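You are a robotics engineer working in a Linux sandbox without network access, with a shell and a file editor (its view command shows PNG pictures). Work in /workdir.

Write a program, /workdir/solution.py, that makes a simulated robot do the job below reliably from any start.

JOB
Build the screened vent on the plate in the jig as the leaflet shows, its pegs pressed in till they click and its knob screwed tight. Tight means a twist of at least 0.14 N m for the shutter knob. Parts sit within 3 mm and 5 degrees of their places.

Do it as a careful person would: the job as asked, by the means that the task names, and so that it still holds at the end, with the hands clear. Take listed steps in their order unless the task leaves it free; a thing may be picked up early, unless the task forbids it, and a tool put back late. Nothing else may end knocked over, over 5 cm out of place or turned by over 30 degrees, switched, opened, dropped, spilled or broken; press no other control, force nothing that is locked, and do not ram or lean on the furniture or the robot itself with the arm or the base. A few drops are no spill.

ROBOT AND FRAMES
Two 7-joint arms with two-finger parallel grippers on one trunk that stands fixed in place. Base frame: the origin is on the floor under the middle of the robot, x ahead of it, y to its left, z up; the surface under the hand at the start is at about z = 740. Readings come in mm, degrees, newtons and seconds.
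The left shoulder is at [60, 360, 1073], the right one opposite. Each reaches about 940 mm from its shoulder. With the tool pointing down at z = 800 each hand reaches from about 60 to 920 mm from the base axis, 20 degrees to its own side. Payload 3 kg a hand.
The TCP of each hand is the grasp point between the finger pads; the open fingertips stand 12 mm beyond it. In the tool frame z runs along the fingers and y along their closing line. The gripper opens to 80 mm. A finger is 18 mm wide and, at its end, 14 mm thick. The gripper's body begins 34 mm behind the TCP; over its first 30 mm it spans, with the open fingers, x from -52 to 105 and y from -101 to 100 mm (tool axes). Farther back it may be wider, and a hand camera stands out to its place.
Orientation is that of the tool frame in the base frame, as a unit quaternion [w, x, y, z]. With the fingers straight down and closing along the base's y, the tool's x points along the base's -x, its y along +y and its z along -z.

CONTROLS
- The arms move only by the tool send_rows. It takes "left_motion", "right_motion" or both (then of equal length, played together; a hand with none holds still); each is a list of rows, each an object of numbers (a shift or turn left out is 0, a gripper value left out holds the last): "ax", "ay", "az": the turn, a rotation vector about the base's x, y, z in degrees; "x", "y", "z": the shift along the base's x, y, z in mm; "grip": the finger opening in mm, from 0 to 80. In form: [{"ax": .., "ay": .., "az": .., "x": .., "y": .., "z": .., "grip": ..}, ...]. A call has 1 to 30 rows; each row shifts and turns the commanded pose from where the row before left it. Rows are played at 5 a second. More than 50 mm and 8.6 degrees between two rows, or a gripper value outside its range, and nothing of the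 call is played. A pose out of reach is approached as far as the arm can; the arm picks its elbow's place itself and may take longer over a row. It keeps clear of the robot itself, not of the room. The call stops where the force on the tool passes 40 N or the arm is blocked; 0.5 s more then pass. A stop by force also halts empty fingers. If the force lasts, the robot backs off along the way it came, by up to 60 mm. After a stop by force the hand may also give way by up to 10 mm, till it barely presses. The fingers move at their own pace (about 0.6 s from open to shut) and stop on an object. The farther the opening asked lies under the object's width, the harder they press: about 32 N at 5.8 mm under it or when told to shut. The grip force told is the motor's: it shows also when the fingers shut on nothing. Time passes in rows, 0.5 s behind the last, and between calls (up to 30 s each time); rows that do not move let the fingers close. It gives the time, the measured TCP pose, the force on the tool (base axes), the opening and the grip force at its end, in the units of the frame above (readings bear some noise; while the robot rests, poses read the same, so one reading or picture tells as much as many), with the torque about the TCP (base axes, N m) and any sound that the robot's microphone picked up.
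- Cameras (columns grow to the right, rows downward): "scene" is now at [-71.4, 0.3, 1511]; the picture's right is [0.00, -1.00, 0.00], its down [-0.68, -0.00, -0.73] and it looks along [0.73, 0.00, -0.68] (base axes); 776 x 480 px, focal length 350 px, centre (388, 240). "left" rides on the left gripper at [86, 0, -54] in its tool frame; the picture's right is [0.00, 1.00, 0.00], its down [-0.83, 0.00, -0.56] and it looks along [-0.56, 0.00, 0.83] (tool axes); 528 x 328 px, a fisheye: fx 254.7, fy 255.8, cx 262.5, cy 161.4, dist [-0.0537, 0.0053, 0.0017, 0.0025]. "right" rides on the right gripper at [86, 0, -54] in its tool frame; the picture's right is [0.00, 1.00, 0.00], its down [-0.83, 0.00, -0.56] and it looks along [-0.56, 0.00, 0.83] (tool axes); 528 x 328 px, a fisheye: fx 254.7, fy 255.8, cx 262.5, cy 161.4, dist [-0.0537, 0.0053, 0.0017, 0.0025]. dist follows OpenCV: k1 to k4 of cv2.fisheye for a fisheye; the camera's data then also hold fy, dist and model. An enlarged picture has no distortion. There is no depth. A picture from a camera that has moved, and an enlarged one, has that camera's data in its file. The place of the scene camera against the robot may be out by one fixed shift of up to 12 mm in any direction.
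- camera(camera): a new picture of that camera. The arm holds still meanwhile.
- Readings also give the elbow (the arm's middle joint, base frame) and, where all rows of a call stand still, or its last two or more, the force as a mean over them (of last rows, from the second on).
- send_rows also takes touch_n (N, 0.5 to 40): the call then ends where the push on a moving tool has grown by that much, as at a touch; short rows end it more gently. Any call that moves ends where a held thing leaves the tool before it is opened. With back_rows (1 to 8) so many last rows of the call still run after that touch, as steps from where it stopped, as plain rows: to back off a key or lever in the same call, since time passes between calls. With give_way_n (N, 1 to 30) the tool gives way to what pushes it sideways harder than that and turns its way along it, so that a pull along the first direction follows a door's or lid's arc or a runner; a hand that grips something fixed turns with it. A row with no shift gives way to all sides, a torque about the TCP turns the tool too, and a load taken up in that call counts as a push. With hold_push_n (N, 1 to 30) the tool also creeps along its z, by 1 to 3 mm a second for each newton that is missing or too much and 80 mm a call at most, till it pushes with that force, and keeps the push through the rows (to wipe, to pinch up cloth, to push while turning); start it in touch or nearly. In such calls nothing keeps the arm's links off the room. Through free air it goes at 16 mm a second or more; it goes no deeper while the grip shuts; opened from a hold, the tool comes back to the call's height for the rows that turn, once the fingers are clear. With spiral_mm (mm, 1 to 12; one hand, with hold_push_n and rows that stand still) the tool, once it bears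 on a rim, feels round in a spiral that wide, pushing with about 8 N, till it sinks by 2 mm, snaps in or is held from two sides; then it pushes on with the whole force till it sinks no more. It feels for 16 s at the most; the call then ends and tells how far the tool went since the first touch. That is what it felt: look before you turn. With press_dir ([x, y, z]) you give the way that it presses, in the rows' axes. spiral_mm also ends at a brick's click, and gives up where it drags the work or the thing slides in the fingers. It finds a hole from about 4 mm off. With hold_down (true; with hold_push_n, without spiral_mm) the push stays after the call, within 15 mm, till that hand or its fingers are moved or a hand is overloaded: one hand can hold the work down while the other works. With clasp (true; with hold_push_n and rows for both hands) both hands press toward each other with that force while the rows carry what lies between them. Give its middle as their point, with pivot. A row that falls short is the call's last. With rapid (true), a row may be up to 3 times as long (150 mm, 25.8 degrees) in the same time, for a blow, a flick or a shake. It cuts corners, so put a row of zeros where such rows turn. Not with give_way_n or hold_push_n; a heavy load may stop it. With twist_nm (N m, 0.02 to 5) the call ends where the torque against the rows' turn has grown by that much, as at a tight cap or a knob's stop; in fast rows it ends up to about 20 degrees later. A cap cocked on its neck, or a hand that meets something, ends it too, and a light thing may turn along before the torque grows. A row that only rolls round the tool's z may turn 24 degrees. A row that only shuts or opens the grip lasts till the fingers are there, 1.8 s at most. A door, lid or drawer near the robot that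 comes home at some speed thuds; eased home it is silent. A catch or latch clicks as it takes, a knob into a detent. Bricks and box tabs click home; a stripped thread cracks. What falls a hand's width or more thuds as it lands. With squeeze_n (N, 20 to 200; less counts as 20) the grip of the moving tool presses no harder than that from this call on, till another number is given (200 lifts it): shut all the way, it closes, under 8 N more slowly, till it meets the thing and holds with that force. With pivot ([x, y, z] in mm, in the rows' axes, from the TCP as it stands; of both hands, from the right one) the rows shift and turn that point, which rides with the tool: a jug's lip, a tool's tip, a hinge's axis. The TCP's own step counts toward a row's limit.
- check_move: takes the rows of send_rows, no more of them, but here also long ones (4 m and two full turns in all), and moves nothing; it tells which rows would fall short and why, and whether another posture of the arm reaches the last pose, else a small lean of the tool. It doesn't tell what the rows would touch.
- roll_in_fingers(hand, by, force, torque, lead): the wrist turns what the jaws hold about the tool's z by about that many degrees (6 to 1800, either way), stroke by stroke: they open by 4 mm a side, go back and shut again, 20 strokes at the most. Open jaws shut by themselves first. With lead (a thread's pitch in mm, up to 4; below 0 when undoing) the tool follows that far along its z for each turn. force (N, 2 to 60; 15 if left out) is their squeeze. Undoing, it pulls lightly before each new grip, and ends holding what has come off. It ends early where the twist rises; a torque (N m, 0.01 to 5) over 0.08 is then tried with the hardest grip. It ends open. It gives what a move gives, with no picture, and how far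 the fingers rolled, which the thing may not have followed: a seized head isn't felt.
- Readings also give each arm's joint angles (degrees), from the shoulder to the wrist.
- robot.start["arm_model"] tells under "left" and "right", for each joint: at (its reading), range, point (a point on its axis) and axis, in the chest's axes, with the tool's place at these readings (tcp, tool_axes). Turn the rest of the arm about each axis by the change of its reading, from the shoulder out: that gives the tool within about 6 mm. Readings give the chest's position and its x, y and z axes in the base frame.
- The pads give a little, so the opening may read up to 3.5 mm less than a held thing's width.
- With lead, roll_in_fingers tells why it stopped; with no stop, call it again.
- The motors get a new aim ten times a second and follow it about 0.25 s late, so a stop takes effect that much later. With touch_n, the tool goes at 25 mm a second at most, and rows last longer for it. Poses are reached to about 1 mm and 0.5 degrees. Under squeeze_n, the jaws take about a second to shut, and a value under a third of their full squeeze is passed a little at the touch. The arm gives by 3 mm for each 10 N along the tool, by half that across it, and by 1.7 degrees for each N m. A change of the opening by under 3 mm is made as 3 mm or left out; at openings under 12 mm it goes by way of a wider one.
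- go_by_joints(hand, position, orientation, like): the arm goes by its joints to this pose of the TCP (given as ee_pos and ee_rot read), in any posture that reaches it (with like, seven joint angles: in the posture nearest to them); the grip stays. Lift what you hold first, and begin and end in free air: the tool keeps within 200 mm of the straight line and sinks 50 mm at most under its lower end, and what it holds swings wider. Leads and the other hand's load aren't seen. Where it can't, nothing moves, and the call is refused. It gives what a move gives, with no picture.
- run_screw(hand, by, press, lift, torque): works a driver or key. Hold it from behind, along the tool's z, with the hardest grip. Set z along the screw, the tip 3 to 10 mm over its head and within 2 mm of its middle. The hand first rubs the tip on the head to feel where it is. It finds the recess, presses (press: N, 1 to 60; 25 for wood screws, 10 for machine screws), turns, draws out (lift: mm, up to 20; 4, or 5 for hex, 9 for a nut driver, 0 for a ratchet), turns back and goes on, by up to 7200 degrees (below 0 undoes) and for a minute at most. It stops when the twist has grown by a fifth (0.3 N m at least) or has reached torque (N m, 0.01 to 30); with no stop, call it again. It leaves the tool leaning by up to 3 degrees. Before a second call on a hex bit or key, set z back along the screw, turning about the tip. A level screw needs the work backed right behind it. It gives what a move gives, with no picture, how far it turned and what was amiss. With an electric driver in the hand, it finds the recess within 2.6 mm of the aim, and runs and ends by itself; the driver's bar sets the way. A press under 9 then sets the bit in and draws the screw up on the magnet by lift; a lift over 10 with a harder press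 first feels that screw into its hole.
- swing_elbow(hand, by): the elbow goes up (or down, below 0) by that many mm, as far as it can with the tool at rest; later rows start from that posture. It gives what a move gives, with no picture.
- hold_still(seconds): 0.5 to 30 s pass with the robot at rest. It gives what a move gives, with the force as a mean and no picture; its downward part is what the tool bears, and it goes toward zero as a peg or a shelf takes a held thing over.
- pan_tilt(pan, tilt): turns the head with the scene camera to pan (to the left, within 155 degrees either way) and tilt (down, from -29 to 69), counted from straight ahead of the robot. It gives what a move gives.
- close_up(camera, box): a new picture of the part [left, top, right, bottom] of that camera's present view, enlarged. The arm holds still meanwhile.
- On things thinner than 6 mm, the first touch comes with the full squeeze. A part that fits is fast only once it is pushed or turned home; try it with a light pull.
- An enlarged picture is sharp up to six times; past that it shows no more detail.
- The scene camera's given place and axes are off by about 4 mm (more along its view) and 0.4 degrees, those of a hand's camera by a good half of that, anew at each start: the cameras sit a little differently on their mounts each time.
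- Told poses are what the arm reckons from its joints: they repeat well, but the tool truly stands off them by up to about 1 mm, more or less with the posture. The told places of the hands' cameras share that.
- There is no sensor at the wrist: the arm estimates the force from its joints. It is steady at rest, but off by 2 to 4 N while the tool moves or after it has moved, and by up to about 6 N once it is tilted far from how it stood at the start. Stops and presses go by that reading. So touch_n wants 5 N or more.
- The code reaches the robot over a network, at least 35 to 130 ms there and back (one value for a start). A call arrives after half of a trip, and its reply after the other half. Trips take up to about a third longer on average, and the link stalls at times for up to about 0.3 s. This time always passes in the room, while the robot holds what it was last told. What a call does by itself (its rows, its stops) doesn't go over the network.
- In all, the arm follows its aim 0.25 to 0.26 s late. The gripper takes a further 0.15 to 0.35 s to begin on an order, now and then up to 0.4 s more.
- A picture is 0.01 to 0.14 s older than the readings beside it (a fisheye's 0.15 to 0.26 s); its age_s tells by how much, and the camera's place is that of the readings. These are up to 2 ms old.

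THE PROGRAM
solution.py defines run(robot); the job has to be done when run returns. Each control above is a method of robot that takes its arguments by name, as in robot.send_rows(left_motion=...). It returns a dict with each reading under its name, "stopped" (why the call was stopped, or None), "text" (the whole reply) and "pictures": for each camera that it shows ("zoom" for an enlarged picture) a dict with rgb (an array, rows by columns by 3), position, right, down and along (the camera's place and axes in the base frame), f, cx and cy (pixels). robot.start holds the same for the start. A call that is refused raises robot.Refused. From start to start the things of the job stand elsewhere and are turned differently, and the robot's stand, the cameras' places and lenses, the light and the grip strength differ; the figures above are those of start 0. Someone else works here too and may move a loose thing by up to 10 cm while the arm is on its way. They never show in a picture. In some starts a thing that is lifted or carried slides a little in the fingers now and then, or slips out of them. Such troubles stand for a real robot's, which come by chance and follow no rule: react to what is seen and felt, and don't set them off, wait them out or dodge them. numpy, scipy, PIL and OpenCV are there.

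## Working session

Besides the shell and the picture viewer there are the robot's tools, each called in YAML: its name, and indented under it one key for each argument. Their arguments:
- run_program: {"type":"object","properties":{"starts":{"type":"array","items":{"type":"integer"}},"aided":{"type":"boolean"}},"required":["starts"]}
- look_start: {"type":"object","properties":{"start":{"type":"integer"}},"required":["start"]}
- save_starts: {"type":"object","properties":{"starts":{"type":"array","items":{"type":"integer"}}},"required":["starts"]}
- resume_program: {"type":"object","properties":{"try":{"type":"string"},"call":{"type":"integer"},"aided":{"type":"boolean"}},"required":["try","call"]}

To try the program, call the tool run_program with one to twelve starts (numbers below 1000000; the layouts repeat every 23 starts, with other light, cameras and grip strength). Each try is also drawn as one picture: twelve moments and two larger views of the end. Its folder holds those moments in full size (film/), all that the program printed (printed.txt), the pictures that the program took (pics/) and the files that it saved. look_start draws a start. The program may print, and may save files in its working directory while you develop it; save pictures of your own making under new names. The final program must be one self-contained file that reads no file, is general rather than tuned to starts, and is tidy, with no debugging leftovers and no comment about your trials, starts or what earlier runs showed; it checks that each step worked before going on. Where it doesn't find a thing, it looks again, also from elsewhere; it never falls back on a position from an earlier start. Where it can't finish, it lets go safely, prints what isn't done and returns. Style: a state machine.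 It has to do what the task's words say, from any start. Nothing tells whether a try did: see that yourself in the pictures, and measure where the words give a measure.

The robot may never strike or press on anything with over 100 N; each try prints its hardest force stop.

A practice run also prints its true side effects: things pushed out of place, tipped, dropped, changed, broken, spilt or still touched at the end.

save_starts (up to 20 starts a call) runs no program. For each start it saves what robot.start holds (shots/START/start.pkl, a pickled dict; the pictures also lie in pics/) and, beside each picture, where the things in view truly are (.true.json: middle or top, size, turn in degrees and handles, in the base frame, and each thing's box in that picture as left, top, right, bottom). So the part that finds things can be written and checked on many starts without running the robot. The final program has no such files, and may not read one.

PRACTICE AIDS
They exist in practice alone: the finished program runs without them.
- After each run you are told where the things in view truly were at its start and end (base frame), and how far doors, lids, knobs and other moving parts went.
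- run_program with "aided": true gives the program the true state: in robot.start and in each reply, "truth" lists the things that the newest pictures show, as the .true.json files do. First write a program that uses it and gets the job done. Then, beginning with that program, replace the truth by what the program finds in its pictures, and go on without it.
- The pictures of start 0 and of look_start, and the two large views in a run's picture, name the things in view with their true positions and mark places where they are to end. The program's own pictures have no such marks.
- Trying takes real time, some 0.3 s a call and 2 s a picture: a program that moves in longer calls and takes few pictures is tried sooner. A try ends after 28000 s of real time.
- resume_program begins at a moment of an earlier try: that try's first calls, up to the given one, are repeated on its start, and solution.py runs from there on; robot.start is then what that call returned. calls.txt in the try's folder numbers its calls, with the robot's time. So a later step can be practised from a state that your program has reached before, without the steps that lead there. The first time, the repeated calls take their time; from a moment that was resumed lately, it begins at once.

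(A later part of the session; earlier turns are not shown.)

```bash
cd /workdir && cat src/g_handling.py src/f_grasps.py
```

```text
# ---------------------------------------------------------------- taking and putting down

HOVER = 45.0
STAGING_COST = 4.0
STAGES = [np.array([x, y, TABLE_HEIGHT]) for x in (480, 420, 540) for y in range(-330, 331, 55)]


def grasps_to_carry(part):
    if part.shape is PEG:
        return peg_grasps_to_carry(part.pose)
    if part.shape is KNOB:
        return round_grasps(19, 31, range(-60, 61, 15))
    depths = {SCREEN: (4.2,), SHUTTER: (9.5, 7), GUIDE: (14, 9, 5)}[part.shape]
    return bar_grasps(part.shape, depths, (0,) if part.shape is SCREEN else (0, -8, 8, -14, 14))


class Handling:
    """Plans and makes the moves that bring a part from one place to another."""

    def __init__(self, bench):
        self.bench = bench

    def rate(self, hand, grasps, part, t):
        return rate(hand, grasps, t, self.bench.boxes(part) + TABLE, part.shape.boxes)

    def endings(self, part, grasps, goals):
        """For each hand, each grasp's least cost at the goals (pairs of pose and cost), and which goal that is."""
        table = {hand: np.array([self.rate(hand, grasps, part, t) + cost for t, cost in goals])
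                 for hand in self.bench.hands}
        return {hand: (grasps.costs + costs.min(0), costs.argmin(0)) for hand, costs in table.items()}

    def plan_direct(self, part, grasps, goals, endings):
        plans = []
        for hand, (costs, which) in endings.items():
            costs = costs + self.rate(hand, grasps, part, part.pose)
            i = costs.argmin()
            plans.append(Plan(costs[i], hand, grasps.tools[i], grasps.widths[i], grasps.openings[i],
                              goals[which[i]][0]))
        return cheapest(plans)

    def free_stages(self, part):
        """Poses on the table, near the robot, where the part would lie well clear of everything."""
        yaws = range(0, 360, 30)
        others, places = self.bench.boxes(part), []
        for place in sorted(STAGES, key=lambda place: abs(place[1] - part.middle[1] / 2) + 3 * abs(place[0] - 480)):
            poses = np.array([lying(part.shape, place, yaw) for yaw in yaws])
            poses = poses[part.shape.boxes.clearance(poses, others, 50) >= 50]
            places += [poses] if len(poses) else []
        return places

    def plan_by_stages(self, part, grasps, endings):
        """The best move to a free place from which the part can be taken on to its goal."""
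        carry = grasps_to_carry(part)
        firsts = {hand: carry.best(carry.costs + self.rate(hand, carry, part, part.pose), 40)
                  for hand in self.bench.hands}
        lasts = {hand: grasps.best(costs, 25) for hand, (costs, _) in endings.items()}
        plans = []
        for rank, poses in enumerate(self.free_stages(part)[:14]):
            for t in poses:
                onward = min(np.min(last.costs + self.rate(hand, last, part, t), initial=np.inf)
                             for hand, last in lasts.items())
                for hand, first in firsts.items():
                    if np.isfinite(onward) and len(first.costs):
                        costs = first.costs + self.rate(hand, first, part, t)
                        i = costs.argmin()
                        cost = costs[i] + onward + 0.1 * rank + apart(part.pose, t)[1] / 400
                        plans.append(Plan(cost, hand, first.tools[i], first.widths[i], first.openings[i], t))
            if rank >= 2 and np.isfinite(cheapest(plans).cost):
                break
        return cheapest(plans)

    def see_thing(self, view, thing, expected, hand=None):
        """Fits a standing thing in one view, close to where it is expected."""
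        small = thing.shape.turned
        freedom = (3, 3, 0.3, 0.2, 0.2, 4) if small else (3, 3, 2 if thing.shape is SCREEN else 0.1, 0.05, 0.05, 2)
        held = hand.load.at(view.tool).grown(1) if hand else NOTHING
        return fit(thing.shape, expected, [view], self.bench.blockers(thing) + held, freedom)

    def see_held(self, hand, margin=8):
        """Measures how the part sits in the fingers; gives the view."""
        hand.check_hold()
        view = hand.look(hand.load.at(hand.tool).grown(margin).corners())
        shape, expected = hand.part.shape, view.tool @ inverse(hand.grasp)
        freedom = (3, 1, 3, 1, 4, 1) if shape not in (PEG, KNOB) else (1.5, 0.5, 1.5, 0.1, 0.1, 0.1)
        seen = fit(shape, expected, [view], NOTHING, freedom, 2.5, view.tool[:3, :3])
        log('   held', fmt(seen), 'moved', fmt(inverse(expected) @ seen.pose))
        if seen.share > 0.7 * HABITS[shape].least_score:
            hand.grasp = inverse(seen.pose) @ view.tool
        return view

    def pick(self, part, plan):
        """Takes a part and lifts it a little; false if it no longer lay as planned."""
        hand = plan.hand
        if hand.gap < 70:
            hand.grip(80)
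        self.bench.travel(hand, raised(part.pose @ plan.grasp, HOVER))
        around = part.boxes.grown(8).corners()
        view = hand.look(around)
        seen = self.see_thing(view, part, part.pose)
        if seen.share < 0.8 * HABITS[part.shape].least_score or apart(seen.pose, part.pose)[0] > 5:
            return False
        hand.grip(plan.opening)
        target = seen.pose @ plan.grasp
        hand.shift(view.tool, raised(target, 12), 12, touch_n=12)
        if hand.correct(target, 2.5, touch_n=9):
            raise Trouble(f"the fingers met something beside the {part.shape.name}")
        for _ in range(3 * (part.shape is SCREEN)):
            view = hand.look(around)
            seen = self.see_thing(view, part, seen.pose)
            target = seen.pose @ plan.grasp
            lack = target[:3, 3] - view.tool[:3, 3]
            if abs(lack[2]) < 0.5 and np.linalg.norm(lack) < 1.2:
                break
            hand.shift(view.tool, shifted(view.tool, 0.8 * lack), 2, touch_n=9)
        hand.grip(0)
        if not -4 < hand.gap - plan.width < 2.5:
            raise Trouble(f"the fingers missed the {part.shape.name}")
        hand.part, hand.grasp = part, plan.grasp
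        stopped = hand.move(raised(hand.aim, 25), 6)
        if stopped:
            raise Trouble(stopped)
        self.see_held(hand)
        return True

    def let_go(self, hand, opening):
        part = hand.part
        part.put(hand.tool @ inverse(hand.grasp))
        hand.part = None
        hand.grip(opening)
        hand.move(raised(hand.aim, HOVER), 12)

    def set_down(self, plan):
        """Lays the held part on the table at the plan's goal."""
        hand, part = plan.hand, plan.hand.part
        target = plan.goal @ hand.grasp
        self.bench.travel(hand, raised(target, HOVER))
        hand.correct(raised(target, 8), 12, touch_n=12)
        hand.correct(raised(target, 1.2), 1.5, touch_n=6)
        self.let_go(hand, plan.opening + 4)
        part.pose = plan.goal

    def recover(self, hand):
        """Gets a hand clear after a step that did not work; what it still holds goes back to where it lay."""
        part = hand.part
        if part and hand.gap < 3:
            last = hand.tool @ inverse(hand.grasp)
            hand.part, part.pose = None, raised(last, part.pose[2, 3] - last[2, 3])
        if not hand.part and 0.5 < hand.gap < 70:
            hand.grip(hand.gap + 6)
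        hand.aim = hand.tool
        if hand.tool[2, 3] < TABLE_HEIGHT + 130:
            hand.move(raised(hand.aim, HOVER), 10)
        if hand.part:
            self.set_down(Plan(hand=hand, opening=hand.gap + 6, goal=part.pose))

    def stage(self, part, plan):
        if self.pick(part, plan):
            self.set_down(plan)

    def fetch(self, part, grasps, goals):
        """Takes a part so that it can go to one of the goals, laying it down and taking it anew if that is better."""
        endings = self.endings(part, grasps, goals)
        for attempt in range(6):
            self.bench.locate(part)
            direct = self.plan_direct(part, grasps, goals, endings)
            floor = min(costs.min() for costs, _ in endings.values())
            staged = Plan()
            if direct.cost > floor + STAGING_COST * (1 + attempt):
                staged = self.plan_by_stages(part, grasps, endings)
            if staged.cost + STAGING_COST < direct.cost:
                self.stage(part, staged)
            elif np.isinf(direct.cost):
                raise Trouble(f"the {part.shape.name} cannot be taken where it lies")
            elif self.pick(part, direct):
                return direct
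        raise Trouble(f"the {part.shape.name} could not be taken")

    def clear_away(self, part, grasps, goals):
        """Moves a part to a free place from which it can go on to one of the goals."""
        self.bench.locate(part)
        plan = self.plan_by_stages(part, grasps, self.endings(part, grasps, goals))
        if np.isinf(plan.cost):
            raise Trouble(f"the {part.shape.name} cannot be taken where it lies")
        self.stage(part, plan)

    def line_up(self, hand, base, goal, tolerance):
        """Brings the held part to a pose given in the frame of a standing thing, seeing both in one picture."""
        seen = base.pose
        for attempt in range(4):
            view = self.see_held(hand, 25)
            seen = self.see_thing(view, base, seen, hand).pose
            target = seen @ goal @ hand.grasp
            corners = hand.load.corners().reshape(-1, 3)
            lack = apply(target, corners) - apply(view.tool, corners)
            log('   lack', lack.mean(0).round(2), np.abs(lack).max(0).round(2))
            if np.abs(lack / (1, 1, 2)).max() < tolerance:
                return
            stopped = hand.shift(view.tool, between(view.tool, target, 1 if attempt == 0 else 0.8)[0], 4, touch_n=10)
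            if stopped:
                raise Trouble(stopped)

    def lower(self, hand, floor, pace=1.5, beyond=7.0):
        """Lowers the held part till it bears; gives how far its origin then is above the floor."""
        def height():
            return (hand.tool @ inverse(hand.grasp))[2, 3] - floor

        hand.move(raised(hand.aim, -max(height(), 0) - beyond), pace, touch_n=6)
        hand.check_hold()
        log('   height', round(height(), 1))
        return height()

    def plan_at(self, t, grasps, without=()):
        """The best of the grasps, with either hand, of something that stays where it is."""
        obstacles, plans = self.bench.boxes(*without) + TABLE, []
        for hand in self.bench.hands:
            costs = grasps.costs + rate(hand, grasps, t, obstacles, NOTHING)
            i = costs.argmin()
            plans.append(Plan(costs[i], hand, grasps.tools[i], grasps.widths[i], grasps.openings[i], t))
        if np.isinf(cheapest(plans).cost):
            raise Trouble("the fingers cannot get there")
        return cheapest(plans)

# ---------------------------------------------------------------- grasps

TIP_CENTRE, TIP_RADIUS = np.array([0, 0, 7.0]), 4.5
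BODY = PALM + WRIST + CAMERA_BODY


class Grasps(NamedTuple):
    """Tool poses in a part's frame, the part's width there, the opening to come with, and what each costs."""
    tools: np.ndarray
    widths: np.ndarray
    openings: np.ndarray
    costs: np.ndarray

    @classmethod
    def of(cls, entries):
        return cls(*(np.array(column) for column in zip(*entries)))

    def best(self, costs, count):
        """The cheapest few at the given costs."""
        order = np.argsort(costs)[:count]
        order = order[np.isfinite(costs[order])]
        return Grasps(self.tools[order], self.widths[order], self.openings[order], costs[order])


class Plan(NamedTuple):
    """Which hand takes a part how, and the pose that it is to bring it to."""
    cost: float = np.inf
    hand: Hand = None
    grasp: np.ndarray = None
    width: float = 0.0
    opening: float = 0.0
    goal: np.ndarray = None


def cheapest(plans):
    return min(plans, key=lambda plan: plan.cost, default=Plan())


def fingertips_at(point, rotation):
    """The tool pose that has the lowest line of the pads at the point."""
    drop = TIP_RADIUS + 4.25 * abs(rotation[2, 0])
    return pose(np.add(point, Z * drop) - rotation @ TIP_CENTRE, rotation)


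def bar_grasps(shape, depths, rolls=(0,)):
    """Grasps across a long part's width, leaning about the closing line.

    The first depth is the best, and so are grasps from which the hand's camera looks down on an end of the part.
    """
    length, width, high = 2 * shape.boxes.half[0]
    entries = []
    for share, lean, flip, depth, roll in itertools.product(
            np.linspace(-0.36, 0.36, 9), range(-40, 41, 10), (0, 180), depths, rolls):
        tool = fingertips_at((share * length, 0, high - depth), turn(X * roll) @ turn(Y * lean) @ turn(Z * flip) @ DOWN)
        marks = apply(inverse(tool @ CAMERA_MOUNT), [(side * (length / 2 - 25), 0, high) for side in SIDES])
        blind = not any(abs(down) < 0.68 * ahead for _, down, ahead in marks) or (tool @ CAMERA_MOUNT)[2, 3] < 55
        cost = (share / 0.25) ** 2 + (lean / 28) ** 2 + (roll / 6) ** 2 + 2 * (1 - depth / depths[0]) + 1.5 * blind
        entries += [(tool, width, width + slack, cost + (slack < 8)) for slack in (5, 9)]
    return Grasps.of(entries)


def round_grasps(height, width, leans):
    """Grasps of something round that stands upright, with the fingertips at the given height."""
    return Grasps.of((fingertips_at(Z * height, turn(Z * yaw) @ turn(Y * lean) @ DOWN), width, width + slack,
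                      (lean / 28) ** 2 + (slack < 8))
                     for yaw in range(0, 360, 15) for lean in leans for slack in (6, 12))


def peg_grasps_to_insert():
    """Grasps of the head that slant toward the tip, with the camera behind the head."""
    back = inverse(lying(PEG, (0, 0), 0))
    return Grasps.of((back @ fingertips_at((-1, 0, TABLE_HEIGHT + 1.5), turn(Y * lean) @ turn(Z * 180) @ DOWN),
                      16, 16 + slack, ((lean - 28) / 8) ** 2 + (slack < 8))
                     for lean in (22, 28, 32) for slack in (6, 10))


def peg_grasps_to_carry(peg):
    """Grasps of a lying peg by its head, by its shank or, more or less askew, by its two ends."""
    holds = [(Z * z, depth, skew, width, width + abs(skew) / 4, (skew / 14) ** 2 + 1.5 * (depth < 6))
             for z, width, depth in ((0, 16, 6), (0, 16, 3.5), (-13, 8, 4.3), (-20, 8, 3.3)) for skew in (-20, 0, 20)]
    holds += [((0, aside + np.clip(skew / 10, -2, 2), -15), 4.3, skew + 90, PEG_LONG - (skew / 17) ** 2,
               PEG_LONG - (skew / 17) ** 2, 2 + (skew / 18) ** 2 + abs(aside) / 3)
              for skew in range(-40, 41, 5) for aside in (-4, -2, 0, 2, 4) if abs(aside) <= 5 - abs(skew) / 8]
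    entries, back, along = [], inverse(peg), heading(peg[:3, 2])
    for (middle, depth, yaw, width, span, cost), lean, flip, slack in itertools.product(
            holds, (-45, -30, -15, 0, 15, 30, 45), (0, 180), (6, 10)):
        rotation = turn(Z * (along + yaw)) @ turn(Y * lean) @ turn(Z * flip) @ DOWN
        point = np.maximum(apply(peg, middle) - Z * depth, (-np.inf, -np.inf, TABLE_HEIGHT + 1))
        entries.append((back @ fingertips_at(point, rotation), width, span + slack, cost + (lean / 28) ** 2 + (slack < 8)))
    return Grasps.of(entries)


def rate(hand, grasps, t, obstacles, own):
    """The cost of each grasp of a part at pose t, by reach and clearance; infinite where it cannot be made."""
    tools = t @ grasps.tools
    costs = hand.strain(tools) if len(tools) else np.zeros(0)
    for opening in np.unique(grasps.openings):
        some = np.isfinite(costs) & (grasps.openings == opening)
        if some.any():
            fingers = finger_boxes(opening)
            below = fingers.clearance(tools[some], obstacles, 1)
            aside = fingers.clearance(raised(tools[some], 4), obstacles, 4)
            body = BODY.clearance(tools[some], obstacles + own.at(t), 14)
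            costs[some] += np.where((below > 0.1) & (aside > 0.8) & (body > 2.5),
                                    0.7 * (4 - aside) + ((14 - body) / 8) ** 2, np.inf)
    return costs


def pointing_poses():
    """Poses of the shut fingers with their lowest point at the origin."""
    rotations = [(turn(Z * yaw) @ turn(Y * lean) @ DOWN, lean)
                 for yaw in range(0, 360, 15) for lean in (-30, -20, -12, 0, 12, 20, 30, 40)]
    return Grasps.of((shifted(fingertips_at(np.zeros(3), rotation), rotation[:, 0] * [4.25, 4.25, 0] * np.sign(lean)),
                      0, 0, (lean / 20) ** 2) for rotation, lean in rotations)
```

```bash
cd /workdir && cat src/e_bench.py
```

```text
# ---------------------------------------------------------------- what stands on the bench

TABLE_HEIGHT = 740.0
TABLE = Boxes.spanning((250, 1400, -900, 900, 640, TABLE_HEIGHT))
HEADROOM = Boxes.spanning((250, 1400, -900, 900, 640, TABLE_HEIGHT + 28))
FIRST_VIEW, SECOND_VIEW = {"slant": 28}, {"slant": 11, "aside": 0.25}
WORK_MIDDLE, WORK_HALF = np.array([700, 0, TABLE_HEIGHT]), np.array([310, 580])


class Habit(NamedTuple):
    """How a shape lies: its stances as (height, tilt), the yaws that look different, the least score of a true fit,
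    and the heights of what it is looked for on, besides the table."""
    stances: tuple
    yaws: range
    least_score: float
    perches: tuple = ()


HABITS = {
    JIG: Habit(((PLATE_HIGH, 0),), range(-90, 90, 3), 0.5),
    RACK: Habit(((0, 0),), range(0, 180, 3), 0.35),
    STAND: Habit(((0, 0),), range(0, 180, 3), 0.3),
    LEAFLET: Habit(((0, 0),), range(-30, 31, 3), 0.2),
    SCREEN: Habit(((0, 0), (14, 0)), range(0, 180, 3), 0.55, (28,)),
    SHUTTER: Habit(((0, 0), (10, 0)), range(0, 180, 3), 0.42, (28,)),
    GUIDE: Habit(((0, 0),), range(0, 180, 3), 0.33, (14, 35)),
    KNOB: Habit(((0, 0), (11, 80)), range(0, 360, 15), 0.5, (14, 28, 42)),
    PEG: Habit(((8, 82),), range(0, 360, 10), 0.36, (14, 28, 42)),
}


def lying(shape, place, yaw, stance=0):
    """The pose of a shape that lies on the table."""
    height, tilt = HABITS[shape].stances[stance]
    return pose((*place[:2], TABLE_HEIGHT + height), turn(Z * yaw) @ turn(Y * tilt))


def laid_flat(shape, t):
    """The most similar pose in which the shape lies on the table."""
    poses = [lying(shape, t[:3, 3], heading(t[:3, 1]) - 90, stance) for stance in range(len(HABITS[shape].stances))]
    return min(poses, key=lambda flat: apart(flat, t)[1])


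def square(middle, half):
    return middle + np.array([(a * half, b * half, 0) for a in SIDES for b in SIDES])


def spot(shape, view, middle, half, cell, blockers, count, perched=True):
    """The likeliest poses of a shape that lies within an area, on the table or on top of the blockers."""
    habit, found = HABITS[shape], []
    tops = blockers.corners()[..., 2].max(1, initial=0) - TABLE_HEIGHT
    for floor in (0, *habit.perches * perched):
        perches = blockers[np.abs(tops - floor) <= 7]
        if floor and not (perches.distance(middle) < 1.5 * max(half) + 30).any():
            continue
        for stance, (_, tilt) in enumerate(habit.stances[:1] if floor else habit.stances):
            yaws = habit.yaws if tilt or not shape.turned else (0,)
            poses = [raised(lying(shape, (0, 0), yaw, stance), floor) for yaw in yaws]
            level = apply(poses[0], shape.boxes.middle[0])[2] if shape is not LEAFLET else TABLE_HEIGHT + 50
            found += [(score, t) for score, t in
                      detect(shape, view, poses, middle, half, level, cell, blockers[tops > floor + 7], count)
                      if not floor or (perches.distance(t[:3, 3]) < 20).any()]
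    return sorted(found, key=lambda entry: -entry[0])[:count]


def settle(shape, start, views, blockers):
    """Fits a shape that lies level or leans on something, whichever way round."""
    level = pose(start[:3, 3], laid_flat(shape, start)[:3, :3])
    levels = [level, turned(level, Z * 180, level[:3, 3])] if shape is GUIDE else [level]
    flat = best_of(fit(shape, t, views, blockers, (5, 5, 3, 0, 0, 5)) for t in levels)
    if shape in (JIG, RACK, STAND):
        return flat
    pitches, rolls = ((-20, 0, 10), (0,)) if shape is PEG else ((-7, 0, 7), (-6, 0, 6))
    starts = [turned(flat.pose, flat.pose[:3, :3] @ (roll, pitch, 0), flat.pose[:3, 3])
              for pitch in pitches for roll in rolls]
    leaning_fit = best_of(fit(shape, t, views, blockers) for t in [start, *starts])
    return flat if flat.score > leaning_fit.score - 0.04 else leaning_fit


def sightings(shape, starts, view, blockers):
    """The fits from the starts that can be believed, best first. A peg is also no darker than what is around it."""
    def pale(t):
        points = apply(t, np.outer([-31, -27, -23, -19, -15, -2, -1, 0, 1, 2], Z))
        shades = sample(view.shade.mean(2), view.project(points)[None])[0, view.shows(points, blockers)]
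        return len(shades) > 3 and np.percentile(shades, 25) > 0.8 * np.percentile(view.shade.mean(2), 60)

    fits = [settle(shape, t, [view], blockers) for t in starts]
    return sorted((found for found in fits if found.score > HABITS[shape].least_score
                   and (shape is not PEG or pale(found.pose))), key=lambda found: -found.score)


class Thing:
    """A shape at a pose. Until it has been seen from close by, the pose is rough."""

    def __init__(self, shape, t):
        self.shape, self.pose, self.rough, self.built_in = shape, t, True, False

    @property
    def boxes(self):
        return self.shape.boxes.at(self.pose)

    @property
    def corners(self):
        return self.boxes.corners().reshape(-1, 3)

    @property
    def middle(self):
        return self.corners.mean(0)

    def put(self, t):
        """Takes the pose; a turned part's frame is spun so that its y axis is level."""
        level = np.cross(Z, t[:3, 2])
        if self.shape.turned and np.linalg.norm(level) > 0.2:
            t = pose(t[:3, 3], np.column_stack([np.cross(unit(level), t[:3, 2]), unit(level), t[:3, 2]]))
        self.pose = t


class Bench:
    """The things on the bench, and the looking that finds them."""

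    def __init__(self, link):
        self.link, self.things = link, []
        self.hands = [Hand(link, "left"), Hand(link, "right")]
        self.scene_camera = camera_pose(link.lenses["scene"])
        self.scene_shift = np.zeros(3)

    def all(self, shape):
        return [thing for thing in self.things if thing.shape is shape]

    def standing(self, without):
        return [thing for thing in self.things if thing not in (*without, *(hand.part for hand in self.hands))]

    def boxes(self, *without):
        return sum((thing.boxes for thing in self.standing(without)), NOTHING)

    def blockers(self, *without):
        """The boxes that are known to block the sight."""
        return sum((thing.shape.screens.at(thing.pose) if len(thing.shape.screens) else thing.boxes
                    for thing in self.standing(without) if not thing.rough), NOTHING)

    def park(self, hand, unwind=False):
        if apart(hand.aim, hand.home)[0] > 20:
            try:
                hand.travel(hand.home, self.boxes() + HEADROOM)
            except OutOfReach:
                hand.move(raised(hand.aim, max(hand.home[2, 3] - hand.aim[2, 3], 0)))
                unwind = True
        if unwind or hand.wound_up:
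            hand.unwind()

    def travel(self, hand, target):
        """Brings a hand to a pose over the bench, with the other one out of the way."""
        self.park(next(other for other in self.hands if other is not hand))
        if hand.wound_up:
            self.park(hand)
        try:
            hand.travel(target, self.boxes() + HEADROOM)
        except OutOfReach:
            self.park(hand, unwind=True)
            hand.travel(target, self.boxes() + HEADROOM)

    def nearest_hand(self, point):
        return min(self.hands, key=lambda hand: np.linalg.norm(point - hand.shoulder))

    def look_down(self, point, half, slant=22, aside=0.0):
        """A view from above of a square about the point, which lies at that slant and aside from the tool's z."""
        hand = self.nearest_hand(point)
        toward, obstacles = hand.outward(point), self.boxes() + HEADROOM
        first_lean = np.clip((np.linalg.norm((point - hand.shoulder)[:2]) - 500) / 10, 0, 30)
        for extra, less, more in itertools.product((0, 35, 70), (0, 10, 20), (0, -8, 8, -16)):
            rotation = leaning(toward + 180 + 20 * hand.sign, first_lean + more, toward)
            back = -rotation @ turn(-Y * (slant - less)) @ Z + aside * hand.sign * direction(toward + 90)
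            eye = point + (max(190.0, 2.1 * half) + extra) * back
            target = pose(eye - rotation @ CAMERA_MOUNT[:3, 3], rotation)
            if np.isfinite(hand.strain(target)[0]) and hand_boxes(80).clearance(target, obstacles)[0] > 13:
                break
        if hand.gap < 70:
            hand.grip(80)
        self.travel(hand, target)
        return hand.look(square(point, half))

    def measure(self, thing):
        """Looks at a thing from two sides, where it was last seen; tells whether it is there."""
        shape, blockers = thing.shape, self.blockers(thing)
        first = self.look_down(thing.middle, shape.radius + 15, **FIRST_VIEW)
        starts = [t for _, t in spot(shape, first, thing.pose[:3, 3], (25, 25), 1 if shape.turned else 2, blockers, 3)]
        seen = sightings(shape, [thing.pose, *starts], first, blockers)
        if not seen:
            return False
        views = [first, self.look_down(Thing(shape, seen[0].pose).middle, shape.radius + 15, **SECOND_VIEW)]
        found = settle(shape, seen[0].pose, views, blockers)
        log('   seen', fmt(seen[0]), 'both', fmt(found), truth(shape.name, found.pose[:3, 3]))
        if found.score < 0.8 * HABITS[shape].least_score:
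            return False
        thing.put(found.pose)
        thing.rough = False
        level = laid_flat(shape, thing.pose)
        if thing.pose[2, 3] - level[2, 3] < 2.8 and apart(level, thing.pose)[1] < 0.5:
            thing.put(fit(shape, level, views, blockers, (3, 3, 0, 0, 0, 2)).pose)
        return True

    def adopt(self, shape, t):
        """Checks a guess from close by, and keeps the thing if it is there."""
        thing = Thing(shape, t)
        if any(np.linalg.norm(other.middle - thing.middle) < 14 for other in self.all(shape)):
            return False
        if self.measure(thing) and all(np.linalg.norm(other.middle - thing.middle) > 8 for other in self.all(shape)):
            self.things.append(thing)
            return True
        return False

    def scene_view(self, middle, half):
        for hand in self.hands:
            self.park(hand)
        corners = middle + np.array([(a * half[0], b * half[1], 0) for a in SIDES for b in SIDES])
        picture = self.link.zoom("scene", shifted(self.scene_camera, self.scene_shift), corners)
        return View(picture, shifted(camera_pose(picture), self.scene_shift))

    def guesses(self, shape, views, count):
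        """Likely poses of a shape in the scene camera's views, given with the areas that they cover; best first."""
        small, blockers, found = shape.turned, self.boxes(), []
        tilt = 4 if shape in (SHUTTER, PEG) else 0
        for view, middle, half in views:
            for score, t in spot(shape, view, middle, half, 1.5 if small else 3.0, blockers, 4, perched=False):
                better = fit(shape, t, [view], blockers, (6, 6, 0, tilt, tilt, 5), 2.5 if small else 6)
                found.append((score * better.score, better.pose))
        return [t for _, t in sorted(found, key=lambda entry: -entry[0])[:count]]

    def overview(self):
        return [(self.scene_view(WORK_MIDDLE, WORK_HALF), WORK_MIDDLE, WORK_HALF)]

    def tiles(self):
        half = WORK_HALF / (2, 4)
        middles = [WORK_MIDDLE + (a * half[0], b * half[1], 0) for a in SIDES for b in (-3, -1, 1, 3)]
        return [(self.scene_view(middle, half + 20), middle, half + 5) for middle in middles]

    def sweep(self, shape, wanted, around):
        """Searches the bench with the hands' cameras, outward from a point."""
        places = [np.array([x, y, TABLE_HEIGHT + 10]) for x in (430, 590, 750, 910) for y in range(-510, 511, 170)]
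        for place in sorted(places, key=lambda place: np.linalg.norm(place - around)):
            if len(self.all(shape)) >= wanted:
                return
            view, blockers = self.look_down(place, 75 + shape.radius), self.blockers()
            starts = [t for _, t in spot(shape, view, place, (90, 90), 1.2 if shape.turned else 2.5, blockers, 5)]
            for found in sightings(shape, starts, view, blockers):
                if len(self.all(shape)) < wanted:
                    self.adopt(shape, found.pose)

    def search(self, shape, wanted, around, views=None):
        """Looks for things of a shape until the wanted number is known: first with the head, then with the hands."""
        if len(self.all(shape)) < wanted:
            views = views or (self.tiles() if shape.turned else self.overview())
            for t in self.guesses(shape, views, wanted - len(self.all(shape)) + 2):
                if len(self.all(shape)) < wanted:
                    self.adopt(shape, t)
        self.sweep(shape, wanted, around)
        return len(self.all(shape)) >= wanted

    def locate(self, thing):
        """Measures a thing anew, and searches for it if it is no longer where it was."""
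        if self.measure(thing):
            return
        self.things.remove(thing)
        try:
            if not self.search(thing.shape, len(self.all(thing.shape)) + 1, thing.middle):
                thing.rough = True
                raise Trouble(f"a {thing.shape.name} was not found")
            thing.pose, thing.rough = self.things.pop().pose, False
        finally:
            self.things.append(thing)

    def survey(self):
        """Finds the fixtures and the parts."""
        self.things, self.scene_shift = [], np.zeros(3)
        views = self.overview()
        for shape in (JIG, RACK, SCREEN, SHUTTER, GUIDE, GUIDE, STAND):
            self.things += [Thing(shape, t) for t in self.guesses(shape, views, 1)]
        jig, rough_place = self.things[0], self.things[0].pose[:3, 3]
        behind = [(views[0][0], rough_place + 160 * X, (110, 220))]
        self.things += [Thing(LEAFLET, t) for t in self.guesses(LEAFLET, behind, 1)]
        if not self.measure(jig):
            raise Trouble("the jig was not found")
        self.scene_shift = (jig.pose[:3, 3] - rough_place) * [1, 1, 0]
        for thing in self.things[1:]:
            thing.pose = shifted(thing.pose, self.scene_shift)
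        for thing in sorted(self.things[1:], key=lambda thing: (thing.shape is STAND, thing.middle[1])):
            if thing.shape is not LEAFLET and not self.measure(thing) and thing.shape not in (RACK, STAND):
                self.things.remove(thing)
        views = self.tiles()
        self.search(KNOB, 1, jig.middle, views)
        self.search(PEG, 4, jig.middle - 80 * X, views)
```

```bash
cd /workdir && cat src/d_arms.py; cat dev/lg dev/st dev/ed.py
```

```text
# ---------------------------------------------------------------- arms


class Trouble(Exception):
    """A step that did not work."""


class OutOfReach(Trouble):
    """A move that the arm could not finish from its posture."""


@contextlib.contextmanager
def reported(step):
    """Prints the trouble that ends a step, instead of passing it on."""
    try:
        yield
    except Trouble as trouble:
        print(f"{step}: {trouble}")
        log('TROUBLE', trouble)


EASY_JOINTS = [0, 0, 0, 130, 0, 50, 0]
SHOULDER = np.array([60, 360, 1073.0])
UPPER_ARM, FOREARM, FOREARM_KINK, WRIST_BACK, WRIST_ASIDE = 326.6, 392.8, 12.1, 207.0, 88.0
LONGEST_STRETCH = 714.0
DOWN = np.diag([-1.0, 1.0, -1.0])
PICTURE_SIZES = {"scene": (776, 480), "left": (528, 328), "right": (528, 328)}


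def leaning(yaw, lean=0.0, toward=0.0):
    """A tool that points down, turned by the yaw, with its tip then leaned toward a heading."""
    return turn(np.cross(direction(toward), Z) * lean) @ turn(Z * yaw) @ DOWN


def camera_pose(picture):
    axes = np.column_stack([picture["right"], picture["down"], picture["along"]])
    return pose(picture["position"], Rotation.from_matrix(axes).as_matrix())


class Link:
    """The robot, with its newest readings."""

    def __init__(self, robot):
        self.robot, self.readings, self.lenses = robot, robot.start, robot.start["pictures"]
        self.heard = set()

    def call(self, control, **arguments):
        try:
            self.readings = getattr(self.robot, control)(**arguments)
        except self.robot.Refused as refusal:
            raise Trouble(f"{control} was refused: {refusal}") from refusal
        self.heard |= {sound for sound in ("click", "snap", "crack") if sound in str(self.readings.get("heard"))}
        return self.readings

    def zoom(self, name, camera, points):
        """An enlarged picture that takes in the points, from the camera at the given pose."""
        lens, size = self.lenses[name], np.array(PICTURE_SIZES[name])
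        local = apply(inverse(camera), points)
        if "dist" in lens:
            angle = np.arctan2(np.hypot(local[:, :1], local[:, 1:2]), local[:, 2:])
            uv = unit(local[:, :2]) * angle * (1 + lens["dist"][0] * angle ** 2 + lens["dist"][1] * angle ** 4)
        else:
            uv = local[:, :2] / np.maximum(local[:, 2:], 1)
        uv = uv * lens["f"] + [lens["cx"], lens["cy"]]
        box = np.concatenate([np.clip(uv.min(0), 0, size - 40), np.clip(uv.max(0), 40, size)])
        try:
            return self.robot.close_up(camera=name, box=[int(edge) for edge in box])["pictures"]["zoom"]
        except self.robot.Refused as refusal:
            raise Trouble(f"no picture: {refusal}") from refusal


class Hand:
    """One arm with its gripper and camera."""

    def __init__(self, link, side):
        self.link, self.side, self.sign = link, side, 1 if side == "left" else -1
        self.shoulder = SHOULDER * [1, self.sign, 1]
        self.home = pose((380, 540 * self.sign, 980), DOWN)
        self.aim, self.camera_error = self.tool, np.eye(4)
        self.part, self.grasp = None, None

    def reading(self, name):
        return np.array(self.link.readings[f"{self.side}_{name}"], float)

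    @property
    def tool(self):
        return pose(self.reading("ee_pos"), Rotation.from_quat(np.roll(self.reading("ee_rot"), -1)).as_matrix())

    @property
    def gap(self):
        return float(self.reading("finger_gap"))

    @property
    def load(self):
        """The boxes of what the hand holds, in the tool frame."""
        return self.part.shape.boxes.at(inverse(self.grasp)) if self.part else NOTHING

    def outward(self, point):
        return heading(point - self.shoulder)

    def posture(self, tools):
        """With the elbow up: shoulder-to-wrist distance, the wrist's bend, its sideways part, and its roll."""
        tools = np.reshape(tools, (-1, 4, 4))
        along = tools[:, :3, 2]
        flange = tools[:, :3, 3] - WRIST_BACK * along - self.shoulder
        out = unit(flange * [1, 1, 0])
        ahead = unit(out - (along - Z) * dot(out, along) / np.maximum(1 - along[:, 2:], 1e-3))
        across, offset = np.cross(along, ahead), ahead
        for _ in range(3):
            wrist = flange - WRIST_ASIDE * offset
            stretch = np.linalg.norm(wrist, axis=1, keepdims=True)
            line_of_arm = wrist / stretch
            cosine = (FOREARM ** 2 + stretch ** 2 - UPPER_ARM ** 2) / (2 * FOREARM * stretch)
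            dip = np.arccos(np.clip(cosine, -1, 1)) + np.radians(FOREARM_KINK)
            forearm = line_of_arm * np.cos(dip) - unit(Z - line_of_arm * line_of_arm[:, 2:]) * np.sin(dip)
            bend, aside = dot(forearm, ahead), dot(forearm, across)
            offset = unit(ahead * (np.maximum(bend, 0) + 0.15) + across * aside)
        roll = self.sign * heading(np.einsum("kji,kj->ki", tools[:, :3, :3], -offset))
        return stretch[:, 0], bend[:, 0], aside[:, 0], wrap(roll + 45) - 45

    def strain(self, tools):
        """How awkward each pose is for the arm: 0 is easy, infinite is out of reach."""
        stretch, bend, aside, roll = self.posture(tools)
        possible = ((stretch < LONGEST_STRETCH) & (stretch > 250) & (np.abs(roll + 45) < 152)
                    & ((bend > 0.05) | (self.sign * aside > 0.08)))
        cost = (np.maximum(stretch - 700, 0) / 10) ** 2 + (np.maximum(np.abs(roll + 45) - 130, 0) / 20) ** 2
        return np.where(possible, cost + 4 * np.maximum(-bend, 0), np.inf)

    def play(self, rows, **options):
        """Sends rows; gives the reason if they were stopped."""
        for first in range(0, len(rows), 30):
            reply = self.link.call("send_rows", **{f"{self.side}_motion": rows[first:first + 30]}, **options)
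            if reply["stopped"]:
                self.aim = self.tool
                return reply["stopped"]
        return None

    def follow(self, path, pace=30.0, turn_pace=7.5, rest=0, **options):
        """Moves through closely spaced poses, easing in and out; the paces are per row."""
        path = np.array([self.aim, *path])
        shifts, turns = (np.linalg.norm(step, axis=1) for step in steps(path))
        clock = np.append(0, np.cumsum(np.maximum(shifts / pace, turns / turn_pace) + 1e-9))
        count = int(np.ceil(clock[-1])) + 2
        speeds = np.minimum(np.minimum(np.arange(count), np.arange(count)[::-1]) * 0.4 + 0.3, 1)
        places = np.interp(np.cumsum(speeds) / speeds.sum() * clock[-1], clock, np.arange(len(path)))
        firsts = np.minimum(places.astype(int), len(path) - 2)
        poses = [between(path[i], path[i + 1], place - i)[0] for i, place in zip(firsts, places)]
        rows = [dict(zip(("x", "y", "z", "ax", "ay", "az"), map(float, step)))
                for step in np.hstack(steps([self.aim, *poses]))]
        self.aim = path[-1]
        return self.play(rows + [{}] * rest, **options)

    def move(self, target, pace=30.0, **options):
        return self.follow([target], pace, **options)

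    def shift(self, start, target, pace, **options):
        """Moves the tool, which was found to stand at the start, by what it lacks of the target."""
        return self.move(target @ inverse(start) @ self.aim, pace, rest=1, **options)

    def correct(self, target, pace, **options):
        return self.shift(self.tool, target, pace, **options)

    def rub(self, first, second, sink):
        """Swings the tool round an ellipse with the given half axes, about its aim, while the aim sinks."""
        shares = np.linspace(0, 1, 73)[1:, None]
        swing = np.sin(6 * np.pi * shares) * first + np.cos(6 * np.pi * shares) * second
        shifts = swing * np.minimum(1, 5 * np.minimum(shares, 1 - shares)) - Z * sink * np.minimum(1, 0.5 + shares)
        stopped = self.follow([shifted(self.aim, shift) for shift in shifts], 1.6)
        if stopped:
            raise Trouble(stopped)

    def check_hold(self):
        if self.gap < 3:
            raise Trouble(f"the {self.part.shape.name} has left the fingers")

    def route(self, target, obstacles):
        """The lowest and straightest way to the target that keeps within reach and clear of the obstacles."""
        boxes, shares, ways = hand_boxes(self.gap) + self.load, np.linspace(0, 1, 31), []
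        for rise, pull, spin in itertools.product((0, 20, 45, 80, 130), (0, 60, 150, 260), (0, -1, 1)):
            across = between(raised(self.aim, rise), raised(target, rise), shares, spin)
            inward = unit((self.shoulder - across[:, :3, 3]) * [1, 1, 0])
            across[:, :3, 3] += inward * pull * np.sin(np.pi * shares)[:, None]
            if np.abs(np.diff(self.posture(across)[3])).max() > 150:
                continue
            faults = (np.isinf(self.strain(across[1:-1])).sum()
                      + 3 * (12 - boxes.clearance(across, obstacles, 12).min()))
            ways.append((faults, [*across, target]))
            if not faults:
                break
        faults, way = min(ways, key=lambda entry: entry[0], default=(np.inf, None))
        if faults > 30:
            raise Trouble("there is no free way")
        return way

    @property
    def wound_up(self):
        """Whether the upper arm has gone round into a posture that leaves its joints little room."""
        return np.abs(self.reading("joint angles")[[0, 2]]).max() > 105

    def unwind(self):
        """Goes home by the joints, into an easy posture."""
        self.link.call("go_by_joints", hand=self.side, position=self.home[:3, 3].tolist(), like=EASY_JOINTS,
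                       orientation=np.roll(Rotation.from_matrix(self.home[:3, :3]).as_quat(), 1).tolist())
        self.aim = self.tool

    def travel(self, target, obstacles):
        if abs(np.prod(np.sin(np.radians(self.reading("joint angles")[1:3])))) > 0.3:
            self.link.call("swing_elbow", hand=self.side, by=200)
        self.aim = self.tool
        stopped = self.follow(self.route(target, obstacles), 22 if self.part else 45, rest=1)
        distance, angle = apart(self.tool, target)
        log('joints', self.side, self.reading("joint angles").round().tolist(), np.round(self.posture(self.tool), 2).ravel().tolist())
        if stopped or distance > 10 or angle > 4:
            self.aim = self.tool
            raise (Trouble(stopped) if stopped else OutOfReach(f"the {self.side} hand fell short by {distance:.0f} mm"))

    def grip(self, opening):
        rows = [{"grip": float(np.clip(opening, 0, 80))}]
        if self.play(rows):
            self.play(rows)

    def look(self, points):
        """An enlarged view of the points, as far as they lie within 38 degrees of their middle."""
        camera = self.tool @ CAMERA_MOUNT @ self.camera_error
        rays = unit(np.reshape(points, (-1, 3)) - camera[:3, 3])
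        middle = unit(rays.mean(0))
        rays = [turn(least_turn(middle, ray) * min(1, 38 / (angle_between(middle, ray) + 1e-6))) @ middle
                for ray in rays]
        picture = self.link.zoom(self.side, camera, camera[:3, 3] + rays)
        told = camera_pose(picture)
        tool = told @ inverse(CAMERA_MOUNT)
        return View(picture, told @ self.camera_error, (finger_boxes(self.gap).grown(0.7) + PALM).at(tool), tool)

    def calibrate(self):
        """Finds how the camera sits on its mount from where it sees the fingertips."""
        self.camera_error = np.eye(4)
        fingers, freedom = finger_shape(self.gap), (3, 3, 4, 0.25, 0.25, 0.25)
        corners = [Boxes.spanning((-11, 11, side * (self.gap / 2 - 4), side * (self.gap / 2 + 20), -10, 14)).corners()
                   for side in SIDES]
        pictures = [self.link.zoom(self.side, CAMERA_MOUNT, box[0]) for box in corners]
        views = [View(picture, np.eye(4)) for picture in pictures]
        best = best_of(fit(fingers, pose(guess), views, freedom=freedom, reach=1.5)
                       for guess in itertools.product((-3, 0, 3), (-3, 0, 3), (-5, 0, 5)))
        best = fit(fingers, best.pose, views, freedom=freedom, reach=0.8)
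        if best.score > 0.45:
            self.camera_error = inverse(best.pose)
        return best.score > 0.45
#!/bin/bash
# lg RUN [from] [to]
cat /workdir/runs/$1*/log.txt | awk -v a=${2:-0} -v b=${3:-99999} '($1+0>=a && $1+0<=b) || $1+0==0' | grep -v -E "locate | joints |swing_elbow|measure |=  True|fetch |line_up |^ +[0-9]+ += +Plan|^    [a-z~]|^ +[~^]" | sed -e 's/ z\[-\?0.0, -\?0.0, 1.0\]//g' -e 's/send_rows //' -e 's/  */ /g' | cut -c1-${W:-190}
#!/bin/bash
# st RUN : states and troubles
for d in /workdir/runs/$1*; do echo -n "$(basename $d): "; grep -E "STATE|TROUBLE|go_by_joints|Traceback|its limit" $d/log.txt | awk '{ if ($2=="STATE") { if ($3!=p) printf "%s:%s ",$1,$3; else printf "%s ",$1; p=$3 } else if ($2=="TROUBLE") printf "[T%s] ",$1; else if ($0~/its limit/) printf "[F%s] ",$1; else if ($0~/Traceback/) printf "[CRASH] "; else printf "[J%s] ",$1 } END{print ""}'; done
def sub(f,a,b,n=1):
    f=f if '/' in f else [x for x in __import__('glob').glob('/workdir/src/%s_*.py'%f)][0]
    s=open(f).read(); assert s.count(a)>=1,(f,a); open(f,'w').write(s.replace(a,b) if n==0 else s.replace(a,b,n))
def cut(f,a,z,b):
    "replace from the start of a up to the start of z (or the end)"
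    f=f if '/' in f else [x for x in __import__('glob').glob('/workdir/src/%s_*.py'%f)][0]
    s=open(f).read(); i=s.index(a); k=s.index(z,i+1) if z else len(s); open(f,'w').write(s[:i]+b+s[k:])
```

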